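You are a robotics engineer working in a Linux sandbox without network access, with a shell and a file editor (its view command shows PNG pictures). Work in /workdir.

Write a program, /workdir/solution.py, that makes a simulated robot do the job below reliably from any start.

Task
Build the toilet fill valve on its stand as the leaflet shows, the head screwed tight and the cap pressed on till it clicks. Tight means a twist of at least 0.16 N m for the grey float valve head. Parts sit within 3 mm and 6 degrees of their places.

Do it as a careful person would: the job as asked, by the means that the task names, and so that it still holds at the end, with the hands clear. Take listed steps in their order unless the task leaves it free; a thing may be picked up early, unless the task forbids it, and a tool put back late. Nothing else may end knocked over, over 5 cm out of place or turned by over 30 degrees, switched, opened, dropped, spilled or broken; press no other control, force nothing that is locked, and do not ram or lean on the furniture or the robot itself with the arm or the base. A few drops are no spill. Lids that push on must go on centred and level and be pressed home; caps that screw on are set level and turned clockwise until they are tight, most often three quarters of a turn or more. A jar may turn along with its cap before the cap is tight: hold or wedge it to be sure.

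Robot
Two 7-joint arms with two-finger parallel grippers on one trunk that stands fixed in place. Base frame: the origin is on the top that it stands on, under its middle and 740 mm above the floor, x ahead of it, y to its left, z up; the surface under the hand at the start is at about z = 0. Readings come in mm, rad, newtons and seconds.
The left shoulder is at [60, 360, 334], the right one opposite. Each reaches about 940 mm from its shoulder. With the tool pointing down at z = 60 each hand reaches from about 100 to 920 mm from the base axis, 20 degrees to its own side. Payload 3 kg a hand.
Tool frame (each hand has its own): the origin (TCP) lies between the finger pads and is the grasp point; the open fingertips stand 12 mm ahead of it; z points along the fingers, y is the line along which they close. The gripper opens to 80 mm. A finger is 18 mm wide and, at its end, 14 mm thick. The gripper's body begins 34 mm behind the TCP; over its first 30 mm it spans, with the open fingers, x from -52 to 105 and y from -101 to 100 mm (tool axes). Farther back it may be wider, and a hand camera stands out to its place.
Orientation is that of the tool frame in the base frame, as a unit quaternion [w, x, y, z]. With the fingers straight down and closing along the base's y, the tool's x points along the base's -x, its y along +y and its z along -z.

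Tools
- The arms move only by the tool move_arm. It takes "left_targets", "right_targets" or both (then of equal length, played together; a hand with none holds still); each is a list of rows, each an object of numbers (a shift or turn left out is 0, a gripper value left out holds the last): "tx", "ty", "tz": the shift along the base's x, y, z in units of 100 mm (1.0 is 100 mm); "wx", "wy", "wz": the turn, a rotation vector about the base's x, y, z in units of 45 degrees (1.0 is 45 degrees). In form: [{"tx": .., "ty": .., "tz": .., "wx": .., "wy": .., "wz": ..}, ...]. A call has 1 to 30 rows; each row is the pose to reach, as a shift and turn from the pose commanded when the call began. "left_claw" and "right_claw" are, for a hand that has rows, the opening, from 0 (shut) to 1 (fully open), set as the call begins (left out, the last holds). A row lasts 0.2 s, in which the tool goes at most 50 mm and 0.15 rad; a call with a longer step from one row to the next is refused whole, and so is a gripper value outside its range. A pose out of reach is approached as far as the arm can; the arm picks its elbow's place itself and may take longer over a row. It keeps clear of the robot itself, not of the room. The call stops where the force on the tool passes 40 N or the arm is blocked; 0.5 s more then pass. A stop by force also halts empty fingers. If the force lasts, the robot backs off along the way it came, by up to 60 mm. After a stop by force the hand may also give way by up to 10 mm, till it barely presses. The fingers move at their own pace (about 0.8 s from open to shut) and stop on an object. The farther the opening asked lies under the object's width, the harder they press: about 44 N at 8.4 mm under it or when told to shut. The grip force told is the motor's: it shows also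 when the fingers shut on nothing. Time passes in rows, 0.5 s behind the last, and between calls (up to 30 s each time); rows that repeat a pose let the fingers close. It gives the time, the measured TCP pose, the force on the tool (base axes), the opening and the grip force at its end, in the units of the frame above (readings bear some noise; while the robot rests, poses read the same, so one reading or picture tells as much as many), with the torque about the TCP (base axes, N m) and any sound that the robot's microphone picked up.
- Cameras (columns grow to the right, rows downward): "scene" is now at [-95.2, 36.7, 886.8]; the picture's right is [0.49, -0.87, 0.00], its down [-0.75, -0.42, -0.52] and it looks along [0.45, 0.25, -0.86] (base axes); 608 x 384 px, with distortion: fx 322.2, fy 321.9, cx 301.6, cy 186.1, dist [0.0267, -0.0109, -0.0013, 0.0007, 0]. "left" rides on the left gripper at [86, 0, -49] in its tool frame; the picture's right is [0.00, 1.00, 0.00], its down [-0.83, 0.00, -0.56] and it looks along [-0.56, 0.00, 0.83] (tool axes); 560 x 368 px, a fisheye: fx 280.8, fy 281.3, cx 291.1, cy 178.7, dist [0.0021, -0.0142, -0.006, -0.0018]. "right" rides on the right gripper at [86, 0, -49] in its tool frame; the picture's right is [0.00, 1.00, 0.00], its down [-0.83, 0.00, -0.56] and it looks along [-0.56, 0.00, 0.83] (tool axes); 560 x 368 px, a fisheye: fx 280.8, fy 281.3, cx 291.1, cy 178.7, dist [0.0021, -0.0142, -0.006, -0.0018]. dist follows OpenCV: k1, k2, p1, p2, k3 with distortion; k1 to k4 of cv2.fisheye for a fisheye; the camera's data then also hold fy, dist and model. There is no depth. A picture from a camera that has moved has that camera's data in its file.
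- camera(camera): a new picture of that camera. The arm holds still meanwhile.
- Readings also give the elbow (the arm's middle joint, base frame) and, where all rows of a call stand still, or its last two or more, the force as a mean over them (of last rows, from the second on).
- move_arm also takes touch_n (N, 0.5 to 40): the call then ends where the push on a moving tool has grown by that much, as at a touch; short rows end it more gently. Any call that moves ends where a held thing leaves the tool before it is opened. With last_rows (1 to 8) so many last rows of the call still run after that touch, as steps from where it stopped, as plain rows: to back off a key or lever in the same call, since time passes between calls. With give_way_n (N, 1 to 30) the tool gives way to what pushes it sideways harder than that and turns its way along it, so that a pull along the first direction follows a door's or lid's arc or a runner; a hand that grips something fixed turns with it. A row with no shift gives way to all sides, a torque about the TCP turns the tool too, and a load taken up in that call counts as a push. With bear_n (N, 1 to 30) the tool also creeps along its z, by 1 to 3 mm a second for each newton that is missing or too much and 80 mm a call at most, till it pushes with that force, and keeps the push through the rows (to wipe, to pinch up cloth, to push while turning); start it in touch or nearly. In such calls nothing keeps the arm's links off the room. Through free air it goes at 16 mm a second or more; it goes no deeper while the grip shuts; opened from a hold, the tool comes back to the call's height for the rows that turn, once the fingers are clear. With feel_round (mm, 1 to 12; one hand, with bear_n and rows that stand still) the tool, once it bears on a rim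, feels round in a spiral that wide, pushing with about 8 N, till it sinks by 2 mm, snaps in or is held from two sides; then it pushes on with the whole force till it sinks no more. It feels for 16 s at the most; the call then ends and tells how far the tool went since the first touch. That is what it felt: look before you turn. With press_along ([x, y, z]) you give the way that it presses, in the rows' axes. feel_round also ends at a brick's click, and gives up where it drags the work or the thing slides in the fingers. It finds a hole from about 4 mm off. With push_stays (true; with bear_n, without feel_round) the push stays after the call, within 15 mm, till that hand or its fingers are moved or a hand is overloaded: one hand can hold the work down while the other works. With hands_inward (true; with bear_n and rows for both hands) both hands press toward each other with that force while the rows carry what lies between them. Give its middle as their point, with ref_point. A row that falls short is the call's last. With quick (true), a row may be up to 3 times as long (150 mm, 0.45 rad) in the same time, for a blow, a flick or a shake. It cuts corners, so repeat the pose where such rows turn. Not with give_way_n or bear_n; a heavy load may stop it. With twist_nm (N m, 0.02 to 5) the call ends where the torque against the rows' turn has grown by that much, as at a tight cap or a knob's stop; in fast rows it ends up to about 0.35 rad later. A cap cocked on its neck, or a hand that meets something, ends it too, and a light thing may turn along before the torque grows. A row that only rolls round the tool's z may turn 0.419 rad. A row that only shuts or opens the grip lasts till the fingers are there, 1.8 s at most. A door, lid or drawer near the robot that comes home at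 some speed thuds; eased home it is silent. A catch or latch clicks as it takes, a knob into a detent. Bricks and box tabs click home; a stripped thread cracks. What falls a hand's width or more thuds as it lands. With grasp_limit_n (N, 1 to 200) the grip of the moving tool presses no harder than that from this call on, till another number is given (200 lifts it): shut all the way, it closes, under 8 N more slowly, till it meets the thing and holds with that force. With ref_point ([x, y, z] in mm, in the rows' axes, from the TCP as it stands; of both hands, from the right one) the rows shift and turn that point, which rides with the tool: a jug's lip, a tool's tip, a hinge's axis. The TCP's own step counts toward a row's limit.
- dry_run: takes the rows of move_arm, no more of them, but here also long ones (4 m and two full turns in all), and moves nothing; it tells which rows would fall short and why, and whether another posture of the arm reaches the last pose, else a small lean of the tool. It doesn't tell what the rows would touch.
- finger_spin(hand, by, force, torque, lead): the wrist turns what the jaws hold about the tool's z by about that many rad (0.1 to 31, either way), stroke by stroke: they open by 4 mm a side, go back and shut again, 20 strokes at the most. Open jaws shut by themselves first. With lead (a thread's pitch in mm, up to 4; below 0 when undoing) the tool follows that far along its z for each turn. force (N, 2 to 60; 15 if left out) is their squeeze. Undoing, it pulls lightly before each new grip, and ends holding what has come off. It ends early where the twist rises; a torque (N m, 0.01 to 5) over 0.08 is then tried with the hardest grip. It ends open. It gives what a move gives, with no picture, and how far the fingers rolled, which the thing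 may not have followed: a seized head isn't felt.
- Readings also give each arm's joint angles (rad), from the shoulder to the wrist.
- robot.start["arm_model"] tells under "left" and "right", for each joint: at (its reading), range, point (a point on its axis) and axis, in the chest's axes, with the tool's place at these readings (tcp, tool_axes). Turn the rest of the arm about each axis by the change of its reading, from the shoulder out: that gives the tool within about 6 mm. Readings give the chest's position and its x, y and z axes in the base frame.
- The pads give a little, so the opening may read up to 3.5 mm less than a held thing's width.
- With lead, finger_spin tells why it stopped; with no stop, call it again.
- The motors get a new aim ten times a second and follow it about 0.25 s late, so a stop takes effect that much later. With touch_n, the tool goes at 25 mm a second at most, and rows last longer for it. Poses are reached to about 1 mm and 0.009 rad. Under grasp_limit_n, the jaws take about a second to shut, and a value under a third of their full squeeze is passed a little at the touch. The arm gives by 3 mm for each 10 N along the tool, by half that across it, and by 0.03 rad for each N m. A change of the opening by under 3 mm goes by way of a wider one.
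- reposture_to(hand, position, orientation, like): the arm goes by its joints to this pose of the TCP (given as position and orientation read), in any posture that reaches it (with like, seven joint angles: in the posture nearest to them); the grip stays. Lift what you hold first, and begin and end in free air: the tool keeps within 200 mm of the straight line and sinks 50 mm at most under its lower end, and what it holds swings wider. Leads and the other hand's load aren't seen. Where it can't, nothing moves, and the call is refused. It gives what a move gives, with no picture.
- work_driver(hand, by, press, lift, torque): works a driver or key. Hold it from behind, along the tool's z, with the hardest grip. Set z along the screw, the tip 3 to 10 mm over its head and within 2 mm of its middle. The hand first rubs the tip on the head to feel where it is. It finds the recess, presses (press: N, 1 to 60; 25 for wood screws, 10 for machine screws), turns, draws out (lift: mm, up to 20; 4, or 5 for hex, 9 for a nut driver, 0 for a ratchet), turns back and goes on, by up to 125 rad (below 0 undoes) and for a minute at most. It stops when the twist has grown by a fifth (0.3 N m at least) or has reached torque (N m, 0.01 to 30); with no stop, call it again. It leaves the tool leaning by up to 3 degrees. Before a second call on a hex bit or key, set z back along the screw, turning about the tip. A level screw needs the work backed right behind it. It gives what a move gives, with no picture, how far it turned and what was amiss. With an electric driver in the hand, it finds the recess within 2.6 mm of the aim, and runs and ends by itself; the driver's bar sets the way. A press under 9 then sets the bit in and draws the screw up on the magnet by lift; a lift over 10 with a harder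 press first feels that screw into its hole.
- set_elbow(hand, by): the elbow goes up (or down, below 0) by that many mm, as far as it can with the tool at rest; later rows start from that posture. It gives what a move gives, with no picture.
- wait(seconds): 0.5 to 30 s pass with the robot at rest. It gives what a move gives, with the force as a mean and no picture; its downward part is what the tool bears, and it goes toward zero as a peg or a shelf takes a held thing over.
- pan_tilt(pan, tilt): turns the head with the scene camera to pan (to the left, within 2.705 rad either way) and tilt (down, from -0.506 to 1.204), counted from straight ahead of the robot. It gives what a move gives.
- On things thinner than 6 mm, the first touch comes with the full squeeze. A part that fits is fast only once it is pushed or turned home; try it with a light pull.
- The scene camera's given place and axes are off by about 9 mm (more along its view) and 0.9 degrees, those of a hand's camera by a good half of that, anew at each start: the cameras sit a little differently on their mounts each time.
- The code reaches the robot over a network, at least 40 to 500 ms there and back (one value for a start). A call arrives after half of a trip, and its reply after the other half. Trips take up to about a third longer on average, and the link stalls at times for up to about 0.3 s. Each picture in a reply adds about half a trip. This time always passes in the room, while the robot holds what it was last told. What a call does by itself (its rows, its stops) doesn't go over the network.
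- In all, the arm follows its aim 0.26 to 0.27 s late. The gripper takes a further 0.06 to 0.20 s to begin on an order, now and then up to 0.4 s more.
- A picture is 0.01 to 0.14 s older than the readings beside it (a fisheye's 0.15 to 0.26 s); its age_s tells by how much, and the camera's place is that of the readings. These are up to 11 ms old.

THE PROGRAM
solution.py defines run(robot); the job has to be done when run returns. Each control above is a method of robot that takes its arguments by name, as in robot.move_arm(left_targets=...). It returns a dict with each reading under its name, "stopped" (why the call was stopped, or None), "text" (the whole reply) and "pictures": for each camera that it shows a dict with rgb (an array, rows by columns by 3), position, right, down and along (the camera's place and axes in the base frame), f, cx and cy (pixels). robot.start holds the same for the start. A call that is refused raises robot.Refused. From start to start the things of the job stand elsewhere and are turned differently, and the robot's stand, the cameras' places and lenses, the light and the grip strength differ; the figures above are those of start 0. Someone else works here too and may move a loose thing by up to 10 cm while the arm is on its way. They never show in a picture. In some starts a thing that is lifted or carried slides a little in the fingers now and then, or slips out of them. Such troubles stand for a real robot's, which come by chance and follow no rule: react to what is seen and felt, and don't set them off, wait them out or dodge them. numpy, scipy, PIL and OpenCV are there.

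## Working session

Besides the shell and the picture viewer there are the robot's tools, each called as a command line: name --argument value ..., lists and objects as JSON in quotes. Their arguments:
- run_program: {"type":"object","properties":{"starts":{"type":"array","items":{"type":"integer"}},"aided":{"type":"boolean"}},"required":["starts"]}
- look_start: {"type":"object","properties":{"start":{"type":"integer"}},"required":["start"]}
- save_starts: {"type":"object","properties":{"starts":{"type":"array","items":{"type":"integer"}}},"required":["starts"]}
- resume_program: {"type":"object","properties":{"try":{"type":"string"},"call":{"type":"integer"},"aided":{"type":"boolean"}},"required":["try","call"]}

Start 0 reads:
time: 0.0
left_position: [334.7, 482.4, 312.9]
left_orientation: [0.0, 0.0, 1.0, 0.0]
left_wrist_force: [0.8, -0.5, 1.2]
left_wrist_torque: [0.0, 0.0, -0.01]
left_finger_gap: 79.9
left_gripper_force: 0.0
left_joint angles: [0.049, -0.873, -0.44, 2.806, -0.361, 1.182, -0.105]
left_elbow: [-131.2, 403.2, 596.4]
right_position: [484.8, 18.1, 385.1]
right_orientation: [0.0, 0.0, 1.0, 0.0]
right_wrist_force: [-0.2, 0.1, 0.2]
right_wrist_torque: [0.01, 0.0, -0.03]
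right_finger_gap: 80.3
right_gripper_force: 0.0
right_joint angles: [0.627, 0.03, 0.101, 1.894, -0.003, 1.218, 0.73]
right_elbow: [127.0, -300.4, 647.4]
chest position: [-0.1, -0.1, 334.0]
chest axes: [[1.0, 0.0, 0.0], [0.0, 1.0, 0.0], [0.0, 0.0, 1.0]]
head pan, tilt: [0.515, 1.03]
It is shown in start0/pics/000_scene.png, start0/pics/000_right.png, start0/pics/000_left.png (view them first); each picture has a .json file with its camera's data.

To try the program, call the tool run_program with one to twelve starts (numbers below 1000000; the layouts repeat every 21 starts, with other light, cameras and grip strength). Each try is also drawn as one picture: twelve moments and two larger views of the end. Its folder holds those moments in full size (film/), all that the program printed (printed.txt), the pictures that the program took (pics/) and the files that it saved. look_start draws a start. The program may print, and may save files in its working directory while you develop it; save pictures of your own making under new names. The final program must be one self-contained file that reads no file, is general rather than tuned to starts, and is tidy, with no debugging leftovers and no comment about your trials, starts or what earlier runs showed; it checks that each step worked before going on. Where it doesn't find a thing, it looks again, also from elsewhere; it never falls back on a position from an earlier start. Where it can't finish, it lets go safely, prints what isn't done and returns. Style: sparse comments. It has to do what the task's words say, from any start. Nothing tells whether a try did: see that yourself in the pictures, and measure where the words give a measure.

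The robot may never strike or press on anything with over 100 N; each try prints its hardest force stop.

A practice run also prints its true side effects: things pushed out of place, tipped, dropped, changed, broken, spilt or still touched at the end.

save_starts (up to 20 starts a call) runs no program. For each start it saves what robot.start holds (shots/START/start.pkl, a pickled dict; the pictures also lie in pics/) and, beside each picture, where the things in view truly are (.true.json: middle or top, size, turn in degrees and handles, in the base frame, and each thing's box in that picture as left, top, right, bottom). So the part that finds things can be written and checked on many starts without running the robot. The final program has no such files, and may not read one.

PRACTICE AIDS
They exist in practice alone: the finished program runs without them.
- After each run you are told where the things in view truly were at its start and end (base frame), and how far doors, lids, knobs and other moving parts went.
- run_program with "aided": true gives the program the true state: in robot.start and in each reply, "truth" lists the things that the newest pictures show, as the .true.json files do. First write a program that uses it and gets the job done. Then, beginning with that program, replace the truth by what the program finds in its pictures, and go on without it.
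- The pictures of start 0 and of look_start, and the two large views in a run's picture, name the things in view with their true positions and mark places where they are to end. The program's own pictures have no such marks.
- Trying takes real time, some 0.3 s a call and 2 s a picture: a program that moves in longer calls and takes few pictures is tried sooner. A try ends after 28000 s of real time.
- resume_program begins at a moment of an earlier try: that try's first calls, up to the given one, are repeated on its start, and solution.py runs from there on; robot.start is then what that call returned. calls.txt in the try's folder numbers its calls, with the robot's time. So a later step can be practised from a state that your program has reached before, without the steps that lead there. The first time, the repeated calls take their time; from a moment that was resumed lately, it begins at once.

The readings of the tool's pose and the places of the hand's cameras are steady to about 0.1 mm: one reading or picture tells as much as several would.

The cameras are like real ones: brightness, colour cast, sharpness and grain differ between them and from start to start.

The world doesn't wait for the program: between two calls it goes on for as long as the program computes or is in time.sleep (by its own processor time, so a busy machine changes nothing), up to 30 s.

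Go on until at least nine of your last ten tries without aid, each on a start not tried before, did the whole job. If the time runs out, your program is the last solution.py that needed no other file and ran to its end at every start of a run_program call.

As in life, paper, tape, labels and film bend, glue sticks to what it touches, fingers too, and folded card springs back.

```bash
cd /workdir; ls -laR . | head -60; cat start0/pics/*.json; nproc; free -g; python3 -c "import cv2, numpy, scipy; print(cv2.__version__, numpy.__version__, scipy.__version__)"; pip list 2>/dev/null
```

```text
.:
total 16
drwxr-xr-x  4 agent agent 4096 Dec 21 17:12 .
drwxr-xr-x 22 root  root  4096 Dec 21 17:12 ..
drwxr-xr-x  2 agent agent 4096 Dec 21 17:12 pics
drwxr-xr-x  3 agent agent 4096 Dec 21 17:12 start0

./pics:
total 8
drwxr-xr-x 2 agent agent 4096 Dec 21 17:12 .
drwxr-xr-x 4 agent agent 4096 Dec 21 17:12 ..

./start0:
total 12
drwxr-xr-x 3 agent agent 4096 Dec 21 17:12 .
drwxr-xr-x 4 agent agent 4096 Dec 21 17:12 ..
drwxr-xr-x 2 agent agent 4096 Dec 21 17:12 pics

./start0/pics:
total 912
drwxr-xr-x 2 agent agent   4096 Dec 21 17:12 .
drwxr-xr-x 3 agent agent   4096 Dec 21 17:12 ..
-rw-r--r-- 1 agent agent    271 Jan  1  1970 000_left.json
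-rw-r--r-- 1 agent agent 268048 Jan  1  1970 000_left.png
-rw-r--r-- 1 agent agent    265 Jan  1  1970 000_right.json
-rw-r--r-- 1 agent agent 288384 Jan  1  1970 000_right.png
-rw-r--r-- 1 agent agent    272 Jan  1  1970 000_scene.json
-rw-r--r-- 1 agent agent 349740 Jan  1  1970 000_scene.png
{"position": [249.1, 483.8, 363.1], "right": [0.0003, 1.0, -0.0003], "down": [0.8266, -0.0001, 0.5629], "along": [0.5629, -0.0004, -0.8266], "f": 280.8, "cx": 291.1, "cy": 178.7, "fy": 281.3, "dist": [0.0021, -0.0142, -0.006, -0.0018], "model": "fisheye", "age_s": 0.232}{"position": [398.9, 17.8, 434.1], "right": [0.0002, 1.0, -0.0002], "down": [0.8265, -0.0, 0.563], "along": [0.563, -0.0003, -0.8265], "f": 280.8, "cx": 291.1, "cy": 178.7, "fy": 281.3, "dist": [0.0021, -0.0142, -0.006, -0.0018], "model": "fisheye", "age_s": 0.197}{"position": [-95.2, 36.7, 886.8], "right": [0.4926, -0.8703, 0.0], "down": [-0.7458, -0.4221, -0.5154], "along": [0.4485, 0.2538, -0.857], "f": 322.2, "cx": 301.6, "cy": 186.1, "fy": 321.9, "dist": [0.0267, -0.0109, -0.0013, 0.0007, 0], "model": "radial", "age_s": 0.034}2
               total        used        free      shared  buff/cache   available
Mem:               3           0           3           0           0           3
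Swap:              0           0           0
4.12.0 2.3.5 1.16.1
```

View /workdir/start0/pics/000_scene.png

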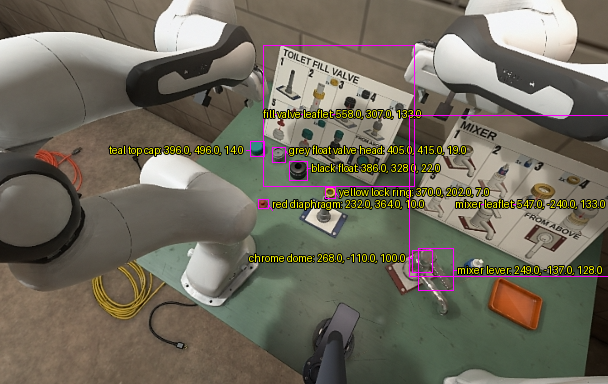

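View /workdir/start0/pics/000_right.png

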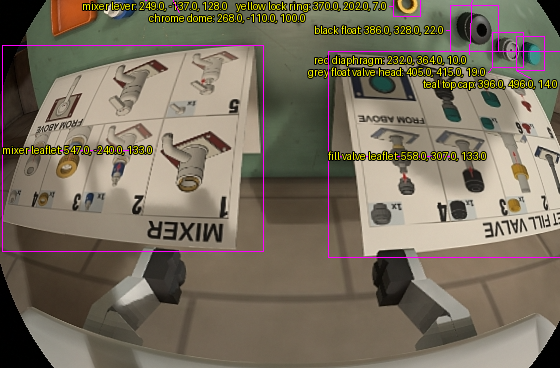

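View /workdir/start0/pics/000_left.png

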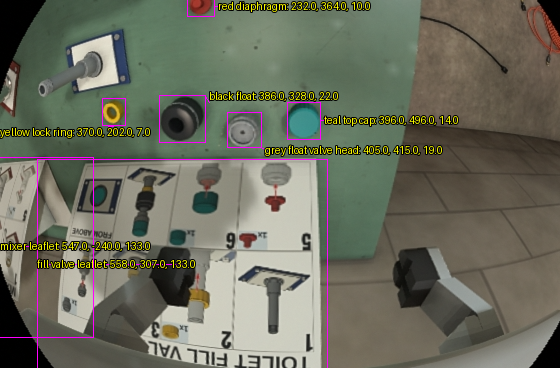

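save_starts --starts '[0,1,2,3,4,5,6,7,8,9,10,11,12,13,14,15,16,17,18,19]'

```text
shots/0: start.pkl, pics/000_scene.true.json, pics/000_right.true.json, pics/000_left.true.json
shots/1: start.pkl, pics/000_scene.true.json, pics/000_right.true.json, pics/000_left.true.json
shots/2: start.pkl, pics/000_scene.true.json, pics/000_right.true.json, pics/000_left.true.json
shots/3: start.pkl, pics/000_scene.true.json, pics/000_right.true.json, pics/000_left.true.json
shots/4: start.pkl, pics/000_scene.true.json, pics/000_right.true.json, pics/000_left.true.json
shots/5: start.pkl, pics/000_scene.true.json, pics/000_right.true.json, pics/000_left.true.json
shots/6: start.pkl, pics/000_scene.true.json, pics/000_right.true.json, pics/000_left.true.json
shots/7: start.pkl, pics/000_scene.true.json, pics/000_right.true.json, pics/000_left.true.json
shots/8: start.pkl, pics/000_scene.true.json, pics/000_right.true.json, pics/000_left.true.json
shots/9: start.pkl, pics/000_scene.true.json, pics/000_right.true.json, pics/000_left.true.json
shots/10: start.pkl, pics/000_scene.true.json, pics/000_right.true.json, pics/000_left.true.json
shots/11: start.pkl, pics/000_scene.true.json, pics/000_right.true.json, pics/000_left.true.json
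shots/12: start.pkl, pics/000_scene.true.json, pics/000_right.true.json, pics/000_left.true.json
shots/13: start.pkl, pics/000_scene.true.json, pics/000_right.true.json, pics/000_left.true.json
shots/14: start.pkl, pics/000_scene.true.json, pics/000_right.true.json, pics/000_left.true.json
shots/15: start.pkl, pics/000_scene.true.json, pics/000_right.true.json, pics/000_left.true.json
shots/16: start.pkl, pics/000_scene.true.json, pics/000_right.true.json, pics/000_left.true.json
shots/17: start.pkl, pics/000_scene.true.json, pics/000_right.true.json, pics/000_left.true.json
shots/18: start.pkl, pics/000_scene.true.json, pics/000_right.true.json, pics/000_left.true.json
shots/19: start.pkl, pics/000_scene.true.json, pics/000_right.true.json, pics/000_left.true.json
```

```bash
cd /workdir; ls shots/0/pics; cat shots/0/pics/000_scene.true.json; python3 -c "
import pickle
s=pickle.load(open('shots/0/start.pkl','rb'))
for k,v in s.items():
    if k=='pictures':
        for c,p in v.items(): print(c,{a:(b if a!='rgb' else b.shape) for a,b in p.items()})
    else: print(k,repr(v))
"
python3 -c "
from PIL import Image
for j in range(2):
    W=Image.new('RGB',(608*3,384*4))
    for i in range(10):
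        W.paste(Image.open(f'shots/{i+j*10}/pics/000_scene.png'),((i%3)*608,(i//3)*384))
    W.save(f'pics/sc{j}.png')
"
```

```text
000_left.json
000_left.png
000_left.true.json
000_right.json
000_right.png
000_right.true.json
000_scene.json
000_scene.png
000_scene.true.json
{"time_s": 0.0, "things": [{"name": "yellow lock ring", "centre": [370.0, 202.0, 7.0], "size": [33.0, 33.0, 14.0], "yaw": -88.0, "tilt": 0, "foot_top_z": [0.0, 14.0], "box": [325, 187, 335, 198]}, {"name": "black float", "centre": [386.0, 328.0, 22.0], "size": [53.0, 53.0, 44.0], "yaw": -78.0, "tilt": 0, "foot_top_z": [0.0, 44.0], "box": [289, 161, 307, 180]}, {"name": "red diaphragm", "centre": [232.0, 364.0, 10.0], "size": [29.0, 29.0, 19.0], "yaw": -82.0, "tilt": 0, "foot_top_z": [0.0, 19.0], "box": [258, 199, 268, 208]}, {"name": "grey float valve head", "centre": [405.0, 415.0, 19.0], "size": [44.0, 44.0, 38.0], "yaw": -89.0, "tilt": 0, "foot_top_z": [0.0, 38.0], "box": [272, 147, 285, 162]}, {"name": "teal top cap", "centre": [396.0, 496.0, 14.0], "size": [43.0, 43.0, 27.0], "yaw": -81.0, "tilt": 0, "foot_top_z": [0.0, 27.0], "box": [250, 141, 264, 156]}, {"name": "fill valve leaflet", "centre": [558.0, 307.0, 133.0], "size": [420.0, 193.0, 265.0], "yaw": -89.0, "tilt": 0, "foot_top_z": [0.0, 265.0], "box": [263, 45, 414, 186]}, {"name": "mixer lever", "centre": [249.0, -137.0, 128.0], "size": [38.0, 103.0, 25.0], "yaw": -35.0, "tilt": 0, "foot_top_z": [115.0, 140.0], "box": [418, 248, 453, 290]}, {"name": "chrome dome", "centre": [268.0, -110.0, 100.0], "size": [51.0, 51.0, 24.0], "yaw": -35.0, "tilt": 0, "foot_top_z": [88.0, 113.0], "box": [412, 250, 432, 272]}, {"name": "mixer leaflet", "centre": [547.0, -240.0, 133.0], "size": [420.0, 193.0, 265.0], "yaw": -90.0, "tilt": 0, "foot_top_z":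 [0.0, 265.0], "box": [409, 115, 621, 276]}]}stopped None
text 'time: 0.0\nleft_position: [334.7, 482.4, 312.9]\nleft_orientation: [0.0, 0.0, 1.0, 0.0]\nleft_wrist_force: [0.8, -0.5, 1.2]\nleft_wrist_torque: [0.0, 0.0, -0.01]\nleft_finger_gap: 79.9\nleft_gripper_force: 0.0\nleft_joint angles: [0.049, -0.873, -0.44, 2.806, -0.361, 1.182, -0.105]\nleft_elbow: [-131.2, 403.2, 596.4]\nright_position: [484.8, 18.1, 385.1]\nright_orientation: [0.0, 0.0, 1.0, 0.0]\nright_wrist_force: [-0.2, 0.1, 0.2]\nright_wrist_torque: [0.01, 0.0, -0.03]\nright_finger_gap: 80.3\nright_gripper_force: 0.0\nright_joint angles: [0.627, 0.03, 0.101, 1.894, -0.003, 1.218, 0.73]\nright_elbow: [127.0, -300.4, 647.4]\nchest position: [-0.1, -0.1, 334.0]\nchest axes: [[1.0, 0.0, 0.0], [0.0, 1.0, 0.0], [0.0, 0.0, 1.0]]\nhead pan, tilt: [0.515, 1.03]'
time 0.0
left_position [334.7, 482.4, 312.9]
left_orientation [0.0, 0.0, 1.0, 0.0]
left_wrist_force [0.8, -0.5, 1.2]
left_wrist_torque [0.0, 0.0, -0.01]
left_finger_gap 79.9
left_gripper_force 0.0
left_joint angles [0.049, -0.873, -0.44, 2.806, -0.361, 1.182, -0.105]
left_elbow [-131.2, 403.2, 596.4]
right_position [484.8, 18.1, 385.1]
right_orientation [0.0, 0.0, 1.0, 0.0]
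right_wrist_force [-0.2, 0.1, 0.2]
right_wrist_torque [0.01, 0.0, -0.03]
right_finger_gap 80.3
right_gripper_force 0.0
right_joint angles [0.627, 0.03, 0.101, 1.894, -0.003, 1.218, 0.73]
right_elbow [127.0, -300.4, 647.4]
chest position [-0.1, -0.1, 334.0]
chest axes [[1.0, 0.0, 0.0], [0.0, 1.0, 0.0], [0.0, 0.0, 1.0]]
head pan, tilt [0.515, 1.03]
scene {'position': array([-95.2,  36.7, 886.8]), 'right': array([ 0.4926, -0.8703,  0.    ]), 'down': array([-0.7458, -0.4221, -0.5154]), 'along': array([ 0.4485,  0.2538, -0.857 ]), 'f': 322.2, 'cx': 301.6, 'cy': 186.1, 'fy': 321.9, 'dist': array([ 0.0267, -0.0109, -0.0013,  0.0007,  0.    ]), 'model': 'radial', 'age_s': 0.034, 'rgb': (384, 608, 3)}
right {'position': array([398.9,  17.8, 434.1]), 'right': array([ 2.e-04,  1.e+00, -2.e-04]), 'down': array([ 0.8265, -0.    ,  0.563 ]), 'along': array([ 5.630e-01, -3.000e-04, -8.265e-01]), 'f': 280.8, 'cx': 291.1, 'cy': 178.7, 'fy': 281.3, 'dist': array([ 0.0021, -0.0142, -0.006 , -0.0018]), 'model': 'fisheye', 'age_s': 0.197, 'rgb': (368, 560, 3)}
left {'position': array([249.1, 483.8, 363.1]), 'right': array([ 3.e-04,  1.e+00, -3.e-04]), 'down': array([ 8.266e-01, -1.000e-04,  5.629e-01]), 'along': array([ 5.629e-01, -4.000e-04, -8.266e-01]), 'f': 280.8, 'cx': 291.1, 'cy': 178.7, 'fy': 281.3, 'dist': array([ 0.0021, -0.0142, -0.006 , -0.0018]), 'model': 'fisheye', 'age_s': 0.232, 'rgb': (368, 560, 3)}
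arm_model {'left': {'at': [0.048, -0.87319, -0.4407, 2.80701, -0.36111, 1.18194, -0.10385], 'range': [[-2.86234, 2.86234], [-1.72788, 1.72788], [-2.86234, 2.86234], [0.10472, 3.03687], [-2.86234, 2.86234], [-0.57596, 3.12414], [-3.64774, 2.07694]], 'point': [[60.0, 360.0, 0.0], [60.0, 360.0, 0.0], [-181.9, 371.6, 203.0], [-132.3, 404.5, 260.2], [247.2, 473.3, 186.0], [247.2, 473.3, 186.0], [334.7, 482.5, 79.0]], 'axis': [[0.0, 0.0, -1.0], [0.0481, 0.9988, 0.0], [0.7655, -0.0368, -0.6423], [-0.2302, 0.9166, -0.3269], [-0.9204, -0.0959, 0.3791], [-0.1037, 0.9946, 0.0], [0.0001, 0.0, 1.0]], 'slides': [False, False, False, False, False, False, False], 'tcp': [334.7, 482.5, -21.0], 'tool_axes': [[-1.0, 0.0, 0.0001], [0.0, 1.0, 0.0], [-0.0001, 0.0, -1.0]]}, 'right': {'at': [0.62657, 0.0295, 0.10175, 1.89421, -0.00332, 1.21789, 0.72937], 'range': [[-2.86234, 2.86234], [-1.72788, 1.72788], [-2.86234, 2.86234], [0.10472, 3.03687], [-2.86234, 2.86234], [-0.57596, 3.12414], [-3.64774, 2.07694]], 'point': [[60.0, -360.0, 0.0], [60.0, -360.0, 0.0], [67.6, -354.5, 315.9], [129.1, -299.6, 313.5], [419.2, -40.7, 258.2], [419.2, -40.7, 258.2], [484.8, 17.9, 151.2]], 'axis': [[0.0, 0.0, 1.0], [-0.5863, 0.8101, 0.0], [0.0239, 0.0173, 0.9996], [-0.6656, 0.7463, 0.003], [0.6997, 0.6253, -0.3455], [-0.6664, 0.7456, 0.0], [0.0001, 0.0, -1.0]], 'slides': [False, False, False, False, False, False, False], 'tcp': [484.8, 17.9, 51.2], 'tool_axes': [[-1.0, 0.0, -0.0001], [0.0, 1.0, 0.0], [0.0001, 0.0, -1.0]]}}
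```

View /workdir/pics/sc0.png

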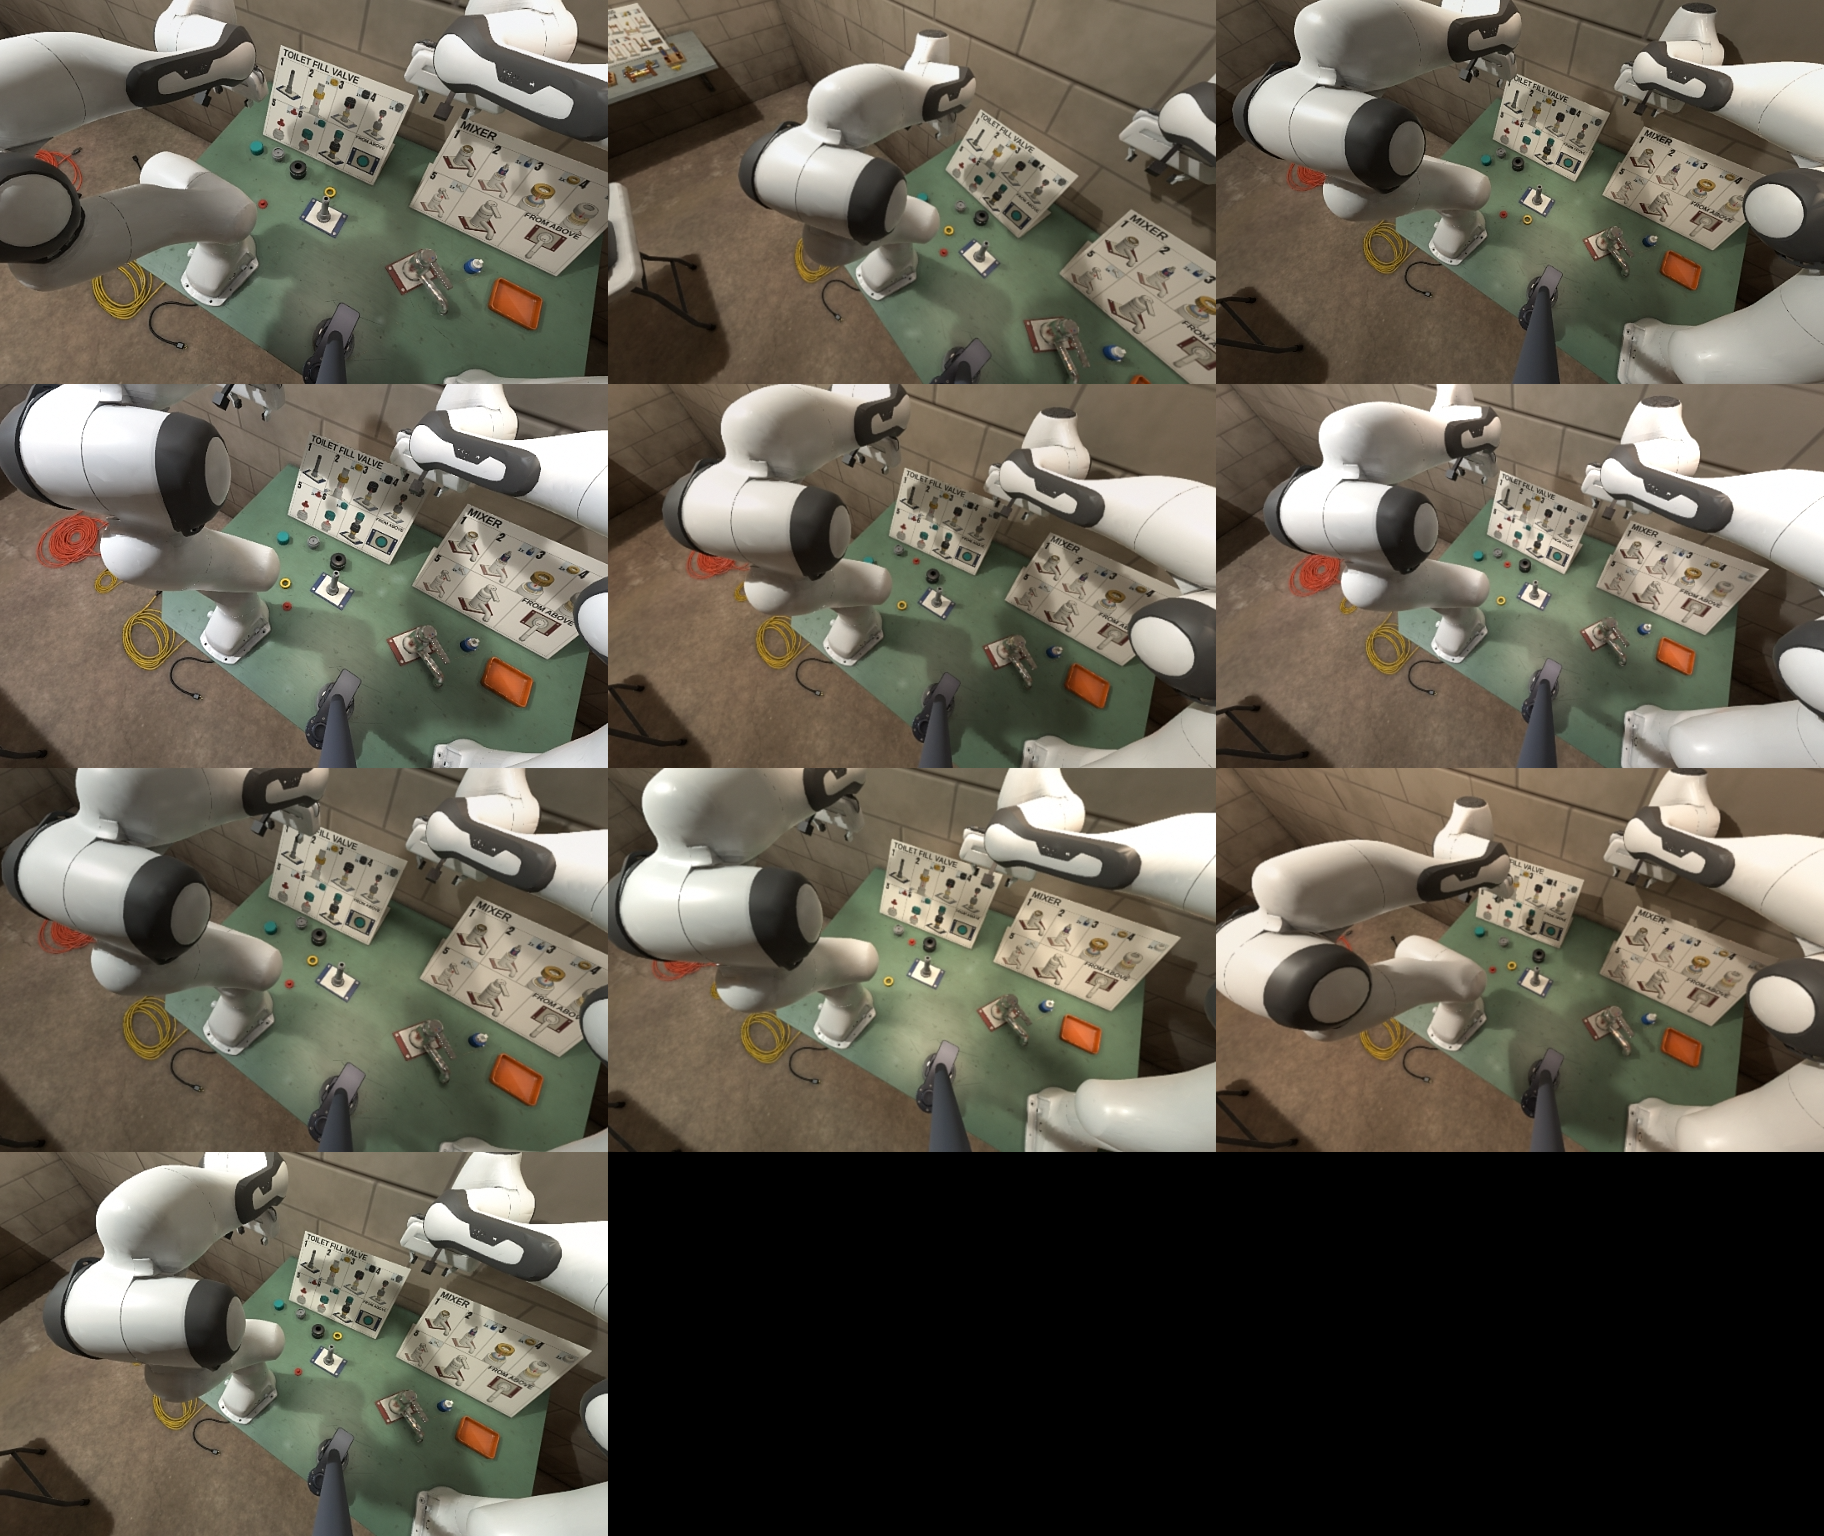

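View /workdir/pics/sc1.png

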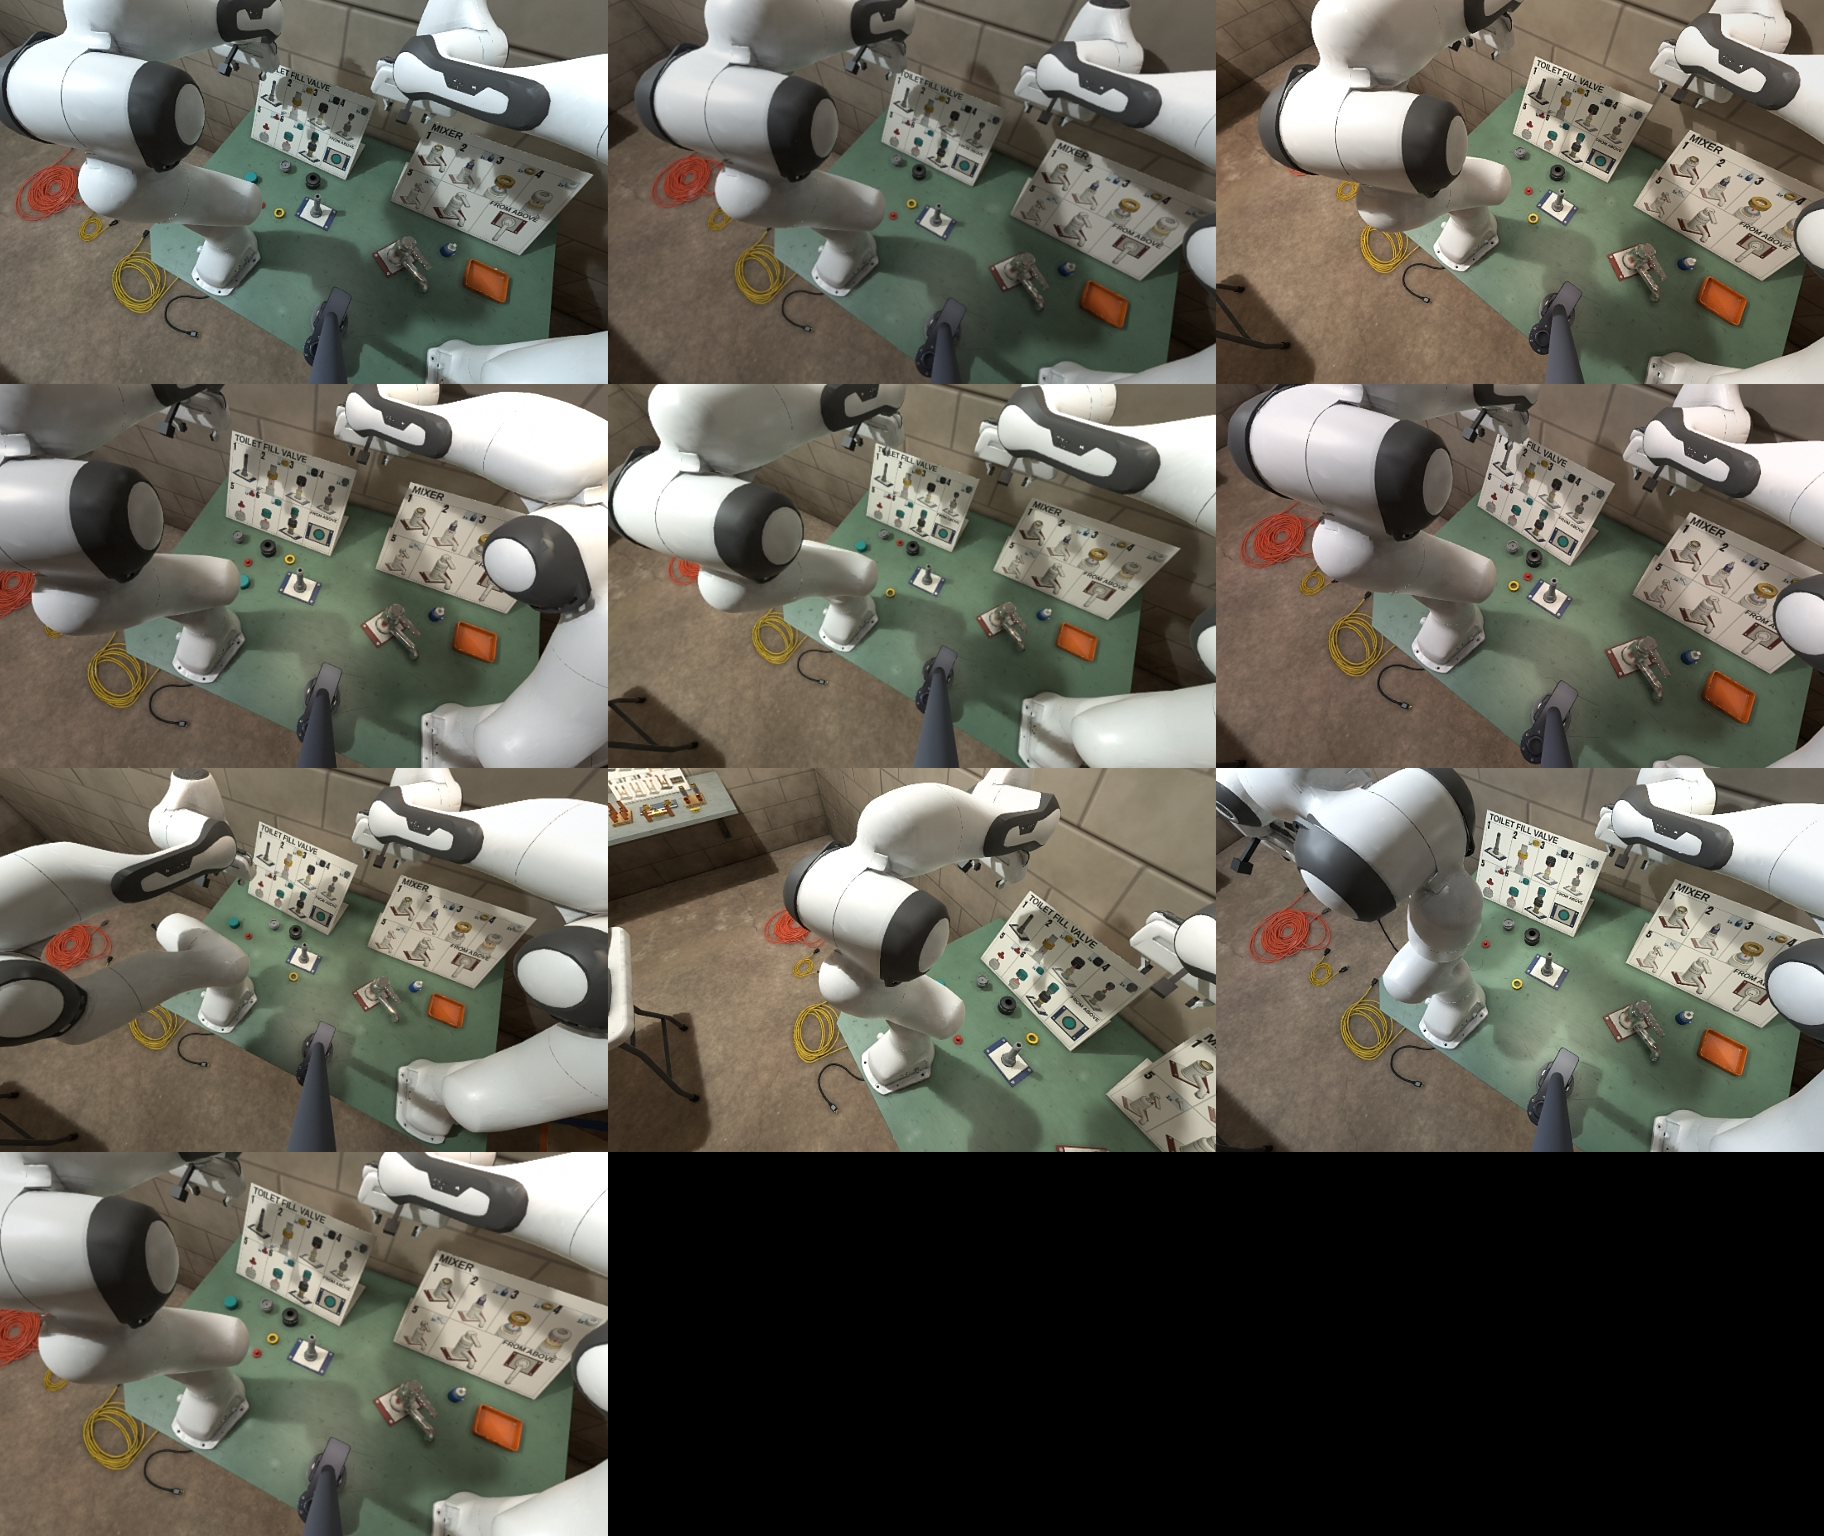

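```bash
cd /workdir; python3 -c "
import json,pickle,glob
for i in range(20):
    T={}
    for f in glob.glob(f'shots/{i}/pics/*.true.json'):
        for t in json.load(open(f))['things']: T[t['name']]=t
    s=pickle.load(open(f'shots/{i}/start.pkl','rb'))
    print(i,' '.join(f\"{n.split()[0][:4]}{[int(v) for v in t['centre'][:2]]}\" for n,t in sorted(T.items()) if 'mixer' not in n and 'chrome' not in n), 'lf yaw',T['fill valve leaflet']['yaw'],'z',T['black float']['foot_top_z'])
    print('    L',s['left_position'],s['left_orientation'],s['left_joint angles'],'R',s['right_position'], {c:(p['f'],p['rgb'].shape[:2]) for c,p in s['pictures'].items()})
print(set(T))
"

```

```text
0 blac[386, 328] fill[558, 307] grey[405, 415] red[232, 364] teal[396, 496] yell[370, 202] lf yaw -89.0 z [0.0, 44.0]
    L [334.7, 482.4, 312.9] [0.0, 0.0, 1.0, 0.0] [0.049, -0.873, -0.44, 2.806, -0.361, 1.182, -0.105] R [484.8, 18.1, 385.1] {'scene': (322.2, (384, 608)), 'right': (280.8, (368, 560)), 'left': (280.8, (368, 560))}
1 blac[406, 278] fill[565, 338] grey[383, 367] red[204, 274] teal[296, 497] yell[278, 323] lf yaw -94.0 z [0.0, 44.0]
    L [343.7, 529.6, 343.6] [0.0, 0.0, 1.0, 0.0] [-0.508, -0.707, -0.028, 2.688, -0.019, 1.162, -0.522] R [615.5, 11.9, 396.3] {'scene': (253.1, (384, 608)), 'right': (280.8, (368, 560)), 'left': (280.8, (368, 560))}
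2 blac[389, 333] fill[546, 299] grey[399, 427] red[169, 263] teal[336, 463] yell[198, 171] lf yaw -91.0 z [0.0, 44.0]
    L [414.0, 463.2, 373.8] [0.0, 0.0, 1.0, 0.0] [-0.239, -0.59, -0.038, 2.529, -0.023, 1.201, -0.264] R [614.4, 12.1, 317.9] {'scene': (241.1, (384, 608)), 'right': (280.8, (368, 560)), 'left': (280.8, (368, 560))}
3 blac[383, 217] fill[568, 282] grey[401, 330] red[158, 271] teal[360, 433] yell[219, 321] lf yaw -87.0 z [0.0, 44.0]
    L [424.6, 554.6, 415.2] [0.0, 0.0, 1.0, 0.0] [-0.442, -0.461, -0.042, 2.323, -0.019, 1.278, -0.473] R [551.1, 98.2, 307.8] {'scene': (287.3, (384, 608)), 'right': (280.8, (368, 560)), 'left': (280.8, (368, 560))}
4 blac[371, 252] fill[559, 334] grey[396, 441] red[403, 354] teal[276, 512] yell[200, 282] lf yaw -85.0 z [0.0, 44.0]
    L [407.5, 534.1, 395.2] [0.0, 0.0, 1.0, 0.0] [-0.443, -0.532, -0.017, 2.433, -0.009, 1.243, -0.456] R [549.3, 108.2, 331.1] {'scene': (248.6, (384, 608)), 'right': (280.8, (368, 560)), 'left': (280.8, (368, 560))}
5 blac[390, 279] fill[551, 315] grey[389, 418] red[368, 356] teal[338, 491] yell[201, 288] lf yaw -94.0 z [0.0, 44.0]
    L [434.5, 512.5, 367.5] [0.0, 0.0, 1.0, 0.0] [-0.325, -0.468, -0.056, 2.45, -0.028, 1.157, -0.363] R [483.2, 44.2, 390.3] {'scene': (236.3, (384, 608)), 'right': (280.8, (368, 560)), 'left': (280.8, (368, 560))}
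6 blac[386, 320] fill[547, 383] grey[398, 403] red[192, 304] teal[324, 483] yell[302, 289] lf yaw -86.0 z [0.0, 44.0]
    L [415.6, 466.7, 368.7] [0.0, 0.0, 1.0, 0.0] [-0.227, -0.579, -0.058, 2.534, -0.033, 1.185, -0.262] R [553.8, 81.8, 329.4] {'scene': (302.3, (384, 608)), 'right': (280.8, (368, 560)), 'left': (280.8, (368, 560))}
7 blac[400, 218] fill[557, 278] grey[403, 360] red[388, 291] teal[233, 428] yell[191, 287] lf yaw -89.0 z [0.0, 44.0]
    L [387.5, 541.6, 415.0] [0.0, 0.0, 1.0, 0.0] [-0.433, -0.586, -0.059, 2.421, -0.033, 1.306, -0.475] R [477.0, 88.4, 366.8] {'scene': (253.2, (384, 608)), 'right': (280.8, (368, 560)), 'left': (280.8, (368, 560))}
8 blac[393, 220] fill[559, 379] grey[380, 384] red[250, 359] teal[378, 509] yell[302, 297] lf yaw -85.0 z [0.0, 44.0]
    L [353.1, 419.5, 315.9] [0.0, 0.0, 1.0, 0.0] [-0.012, -0.819, -0.18, 2.817, -0.143, 1.14, -0.075] R [593.6, 29.8, 368.1] {'scene': (239.0, (384, 608)), 'right': (280.8, (368, 560)), 'left': (280.8, (368, 560))}
9 blac[371, 283] fill[561, 285] grey[406, 392] red[184, 255] teal[398, 504] yell[403, 206] lf yaw -86.0 z [0.0, 44.0]
    L [353.5, 532.1, 388.7] [0.0, 0.0, 1.0, 0.0] [-0.534, -0.695, 0.002, 2.564, 0.002, 1.274, -0.532] R [541.7, 34.8, 375.2] {'scene': (242.3, (384, 608)), 'right': (280.8, (368, 560)), 'left': (280.8, (368, 560))}
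10 blac[389, 243] fill[558, 350] grey[398, 362] red[227, 366] teal[299, 450] yell[226, 291] lf yaw -91.0 z [0.0, 44.0]
    L [452.9, 496.3, 350.9] [0.0, 0.0, 1.0, 0.0] [-0.335, -0.417, 0.0, 2.452, 0.0, 1.107, -0.333] R [483.4, 39.5, 370.2] {'scene': (282.3, (384, 608)), 'right': (280.8, (368, 560)), 'left': (280.8, (368, 560))}
11 blac[427, 333] fill[582, 344] grey[427, 437] red[227, 320] teal[239, 510] yell[300, 288] lf yaw -90.0 z [0.0, 44.0]
    L [449.9, 506.6, 381.1] [0.0, 0.0, 1.0, 0.0] [-0.34, -0.435, -0.017, 2.389, -0.007, 1.187, -0.353] R [583.0, 32.1, 344.6] {'scene': (275.1, (384, 608)), 'right': (280.8, (368, 560)), 'left': (280.8, (368, 560))}
12 blac[396, 253] fill[562, 301] grey[385, 415] red[279, 298] teal[236, 508] yell[199, 221] lf yaw -86.0 z [0.0, 44.0]
    L [373.2, 536.4, 415.0] [0.0, 0.0, 1.0, 0.0] [-0.471, -0.635, -0.033, 2.456, -0.021, 1.319, -0.492] R [610.0, 47.0, 346.2] {'scene': (273.3, (384, 608)), 'right': (280.8, (368, 560)), 'left': (280.8, (368, 560))}
13 blac[377, 336] fill[541, 336] grey[380, 455] red[308, 382] teal[231, 359] yell[371, 252] lf yaw -92.0 z [0.0, 44.0]
    L [423.5, 514.9, 393.2] [0.0, 0.0, 1.0, 0.0] [-0.393, -0.511, -0.009, 2.421, -0.003, 1.232, -0.4] R [587.9, 103.1, 325.7] {'scene': (295.3, (384, 608)), 'right': (280.8, (368, 560)), 'left': (280.8, (368, 560))}
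14 blac[385, 295] fill[547, 360] grey[390, 436] red[394, 362] teal[297, 492] yell[175, 280] lf yaw -90.0 z [0.0, 44.0]
    L [425.7, 448.6, 406.1] [0.0, 0.0, 1.0, 0.0] [-0.201, -0.578, -0.031, 2.438, -0.017, 1.281, -0.222] R [481.2, 61.1, 412.7] {'scene': (245.4, (384, 608)), 'right': (280.8, (368, 560)), 'left': (280.8, (368, 560))}
15 blac[374, 298] fill[535, 391] grey[366, 381] red[312, 280] teal[217, 379] yell[253, 296] lf yaw -93.0 z [0.0, 44.0]
    L [447.6, 500.9, 346.7] [0.0, 0.0, 1.0, 0.0] [-0.342, -0.424, -0.005, 2.47, -0.003, 1.096, -0.347] R [598.3, 88.7, 306.0] {'scene': (301.2, (384, 608)), 'right': (280.8, (368, 560)), 'left': (280.8, (368, 560))}
16 blac[377, 259] fill[552, 331] grey[372, 356] red[286, 434] teal[311, 516] yell[201, 184] lf yaw -97.0 z [0.0, 44.0]
    L [307.3, 452.9, 315.5] [0.0, 0.0, 1.0, 0.0] [0.154, -1.063, -0.469, 2.876, -0.422, 1.302, 0.031] R [540.4, 47.9, 352.1] {'scene': (241.6, (384, 608)), 'right': (280.8, (368, 560)), 'left': (280.8, (368, 560))}
17 blac[406, 314] fill[564, 311] grey[398, 431] red[202, 311] teal[261, 498] yell[396, 191] lf yaw -91.0 z [0.0, 44.0]
    L [414.5, 528.7, 408.1] [0.0, 0.0, 1.0, 0.0] [-0.4, -0.525, -0.037, 2.393, -0.019, 1.272, -0.426] R [479.1, 75.5, 402.9] {'scene': (297.5, (384, 608)), 'right': (280.8, (368, 560)), 'left': (280.8, (368, 560))}
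18 blac[370, 286] fill[539, 378] grey[371, 384] red[269, 416] teal[218, 516] yell[195, 240] lf yaw -88.0 z [0.0, 44.0]
    L [68.6, 779.9, 374.6] [0.0, 0.0, 1.0, 0.0] [-1.562, -0.421, 0.01, 2.395, 0.005, 1.168, -1.553] R [549.9, 104.5, 320.0] {'scene': (293.2, (384, 608)), 'right': (280.8, (368, 560)), 'left': (280.8, (368, 560))}
19 blac[376, 296] fill[541, 343] grey[380, 385] red[222, 333] teal[341, 501] yell[285, 312] lf yaw -95.0 z [0.0, 44.0]
    L [414.6, 528.5, 361.1] [0.0, 0.0, 1.0, 0.0] [-0.433, -0.501, -0.009, 2.496, -0.005, 1.147, -0.44] R [525.7, 85.3, 363.0] {'scene': (313.3, (384, 608)), 'right': (280.8, (368, 560)), 'left': (280.8, (368, 560))}
{'black float', 'yellow lock ring', 'mixer leaflet', 'grey float valve head', 'teal top cap', 'fill valve leaflet', 'chrome dome', 'red diaphragm', 'mixer lever'}
```

```bash
cd /workdir; mkdir -p dev; cat > dev/base.py <<'EOF'
import numpy as np, cv2, pickle
from scipy.spatial.transform import Rotation as Rot

DOWN = Rot.from_quat([0, 1, 0, 0])

def rot_of(q):
    return Rot.from_quat([q[1], q[2], q[3], q[0]])

def tool(yaw=0.0, pitch=0.0):
    return Rot.from_euler('z', yaw, degrees=True) * Rot.from_euler('y', -pitch, degrees=True) * DOWN

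class Arm:
    def __init__(s, robot, side='left'):
        s.robot, s.side, s.r = robot, side, robot.start
        s.n = 0
    @property
    def p(s): return np.array(s.r[s.side + '_position'], float)
    @property
    def R(s): return rot_of(s.r[s.side + '_orientation'])
    def rows(s, rows, claw=None, **kw):
        kw[s.side + '_targets'] = [dict(tx=float(d[0])/100, ty=float(d[1])/100, tz=float(d[2])/100, wx=float(w[0])/(np.pi/4), wy=float(w[1])/(np.pi/4), wz=float(w[2])/(np.pi/4)) for d, w in rows]
        if claw is not None: kw[s.side + '_claw'] = float(claw)
        s.r = s.robot.move_arm(**kw)
        return s.r
    def go(s, p=None, R=None, claw=None, step=40, hold=0, **kw):
        d = np.zeros(3) if p is None else np.array(p, float) - s.p
        w = np.zeros(3) if R is None else (R * s.R.inv()).as_rotvec()
        n = max(1, int(np.ceil(np.linalg.norm(d)/step)), int(np.ceil(np.linalg.norm(w)/0.14)))
        return s.rows([(d*(i+1)/n, w*(i+1)/n) for i in range(n)] + [(d, w)]*hold, claw, **kw)
    def show(s, tag=''):
        r = s.r; k = s.side
        print(tag, 't', r['time'], 'p', r[k+'_position'], 'rv', np.round(np.degrees((s.R*DOWN.inv()).as_rotvec()), 2), 'F', r[k+'_wrist_force'], 'T', r[k+'_wrist_torque'], 'gap', r[k+'_finger_gap'], r[k+'_gripper_force'], 'stop', r['stopped'], 'pics', list(r.get('pictures', {})))
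    def pic(s, name, cam=None):
        cam = cam or s.side
        r = s.robot.camera(camera=cam)
        p = r['pictures'][cam]
        cv2.imwrite(name + '.png', p['rgb'][..., ::-1])
        pickle.dump({'pic': p, 'p': s.p, 'R': s.R.as_matrix(), 'truth': r.get('truth')}, open(name + '.pkl', 'wb'))
        return p
EOF
cat dev/base.py > solution.py; cat >> solution.py <<'EOF'

def run(robot):
    a = Arm(robot)
    print(robot.start.get('truth'))
    a.go([330, 310, 330], tool(0, 0)); a.show()
    print(a.r['text']); print(a.r.keys())
    a.pic('top')
    for i, y in enumerate([420, 310, 200]):
        a.go([400, y, 280], tool(0, 25)); a.show(); a.pic(f'leafA{i}')
    for i, y in enumerate([300, 420]):
        a.go([400, y, 170], tool(0, 20)); a.show(); a.pic(f'leafB{i}')
    a.go([330, 310, 330], tool(0, 0)); a.show()
    a.go([330, 330, 300], tool(0, -20)); a.show(); a.pic('top2')
    print(robot.camera(camera='left')['text'])
EOF
```

```text
(no output)
```

run_program --starts '[0]' --aided true

```text
start 0: the program ran to its end; ended at 19 s after 16 calls; force stops 0; side effects: none; picture: runs/002_start0/film.png
truly, at the start (base frame, mm): yellow lock ring middle [370.0, 202.0, 7.0], turned -88.0 degrees; black float middle [386.0, 328.0, 22.0], turned -78.0 degrees; red diaphragm middle [232.0, 364.0, 10.0], turned -82.0 degrees; grey float valve head middle [405.0, 415.0, 19.0], turned -89.0 degrees; teal top cap middle [396.0, 496.0, 14.0], turned -81.0 degrees; fill valve leaflet middle [558.0, 307.0, 133.0], turned -89.0 degrees; mixer lever middle [249.0, -137.0, 128.0], turned -35.0 degrees; chrome dome middle [268.0, -110.0, 100.0], turned -35.0 degrees; mixer leaflet middle [547.0, -240.0, 133.0], turned -90.0 degrees
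truly, at the end (base frame, mm): yellow lock ring middle [370.0, 202.0, 7.0], turned -88.0 degrees; black float middle [386.0, 328.0, 22.0], turned -78.0 degrees; red diaphragm middle [232.0, 364.0, 10.0], turned -82.0 degrees; grey float valve head middle [405.0, 415.0, 19.0], turned -89.0 degrees; teal top cap middle [396.0, 496.0, 14.0], turned -81.0 degrees; fill valve leaflet middle [558.0, 307.0, 133.0], turned -89.0 degrees; mixer lever middle [249.0, -137.0, 128.0], turned -35.0 degrees; chrome dome middle [268.0, -110.0, 100.0], turned -35.0 degrees; mixer leaflet middle [547.0, -240.0, 133.0], turned -90.0 degrees
, 'foot_top_z': [88.0, 113.0]}, {'name': 'mixer leaflet', 'centre': [547.0, -240.0, 133.0], 'size': [420.0, 193.0, 265.0], 'yaw': -90.0, 'tilt': 0, 'foot_top_z': [0.0, 265.0]}]
 t 1.8 p [328.8, 310.6, 329.9] rv [0.34 0.   0.11] F [-0.6, 0.7, 0.0] T [0.02, 0.02, 0.01] gap 79.9 0.0 stop None pics []
time: 1.8
left_position: [328.8, 310.6, 329.9]
left_orientation: [0.0, -0.001, 1.0, 0.003]
left_wrist_force: [-0.6, 0.7, 0.0]
left_wrist_torque: [0.02, 0.02, 0.01]
left_finger_gap: 79.9
left_gripper_force: 0.0
left_joint angles: [0.288, -0.932, -0.093, 2.845, -0.084, 1.23, 0.262]
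left_elbow: [-133.6, 424.6, 587.4]
right_position: [484.8, 18.1, 384.9]
right_orientation: [0.0, 0.0, 1.0, 0.0]
right_wrist_force: [-0.2, -0.8, 0.3]
right_wrist_torque: [0.04, -0.02, 0.0]
right_finger_gap: 80.3
right_gripper_force: 0.2
right_joint angles: [0.627, 0.03, 0.101, 1.894, -0.003, 1.218, 0.73]
right_elbow: [127.0, -300.4, 647.4]
left joints allow a turn about the tool's z of: [4.712, -2.618]
chest position: [-0.1, -0.1, 334.0]
chest axes: [[1.0, 0.0, 0.0], [0.0, 1.0, 0.0], [0.0, 0.0, 1.0]]
head pan, tilt: [0.515, 1.03]
dict_keys(['stopped', 'text', 'time', 'left_position', 'left_orientation', 'left_wrist_force', 'left_wrist_torque', 'left_finger_gap', 'left_gripper_force', 'left_joint angles', 'left_elbow', 'right_position', 'right_orientation', 'right_wrist_force', 'right_wrist_torque', 'right_finger_gap', 'right_gripper_force', 'right_joint angles', 'right_elbow', "left joints allow a turn about the tool's z of", 'chest position', 'chest axes', 'head pan, tilt', 'truth', 'pictures'])
 t 4.2 p [401.8, 418.9, 280.0] rv [ -0.69 -24.96  -0.35] F [-0.5, 0.9, 0.2] T [0.02, 0.0, 0.02] gap 79.9 0.1 stop None pics []
 t 6.5 p [399.2, 311.1, 280.1] rv [  0.46 -25.18   0.23] F [-0.2, -0.5, -0.4] T [0.0, 0.03, -0.01] gap 79.9 0.0 stop None pics []
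 t 8.6 p [399.6, 199.9, 280.3] rv [  0.35 -24.82  -0.12] F [0.7, -0.3, 0.0] T [0.0, -0.02, -0.05] gap 79.9 0.0 stop None pics []
 t 11.2 p [400.7, 299.3, 169.2] rv [ -0.46 -20.15  -0.23] F [1.1, -0.9, -0.1] T [-0.01, 0.03, 0.01] gap 79.9 0.0 stop None pics []
 t 13.6 p [399.2, 420.6, 170.4] rv [ -0.12 -20.04   0.  ] F [-0.7, -0.4, -0.8] T [-0.02, -0.02, 0.01] gap 79.9 0.0 stop None pics []
 t 16.4 p [328.6, 309.4, 330.3] rv [ 0.23 -0.34  0.34] F [-0.1, 0.0, 0.8] T [0.02, -0.01, 0.0] gap 79.9 0.0 stop None pics []
 t 17.9 p [331.8, 329.7, 299.9] rv [ 0.   20.51  0.  ] F [0.1, 0.1, 0.0] T [0.03, -0.02, -0.02] gap 79.9 0.1 stop None pics []
taken
```

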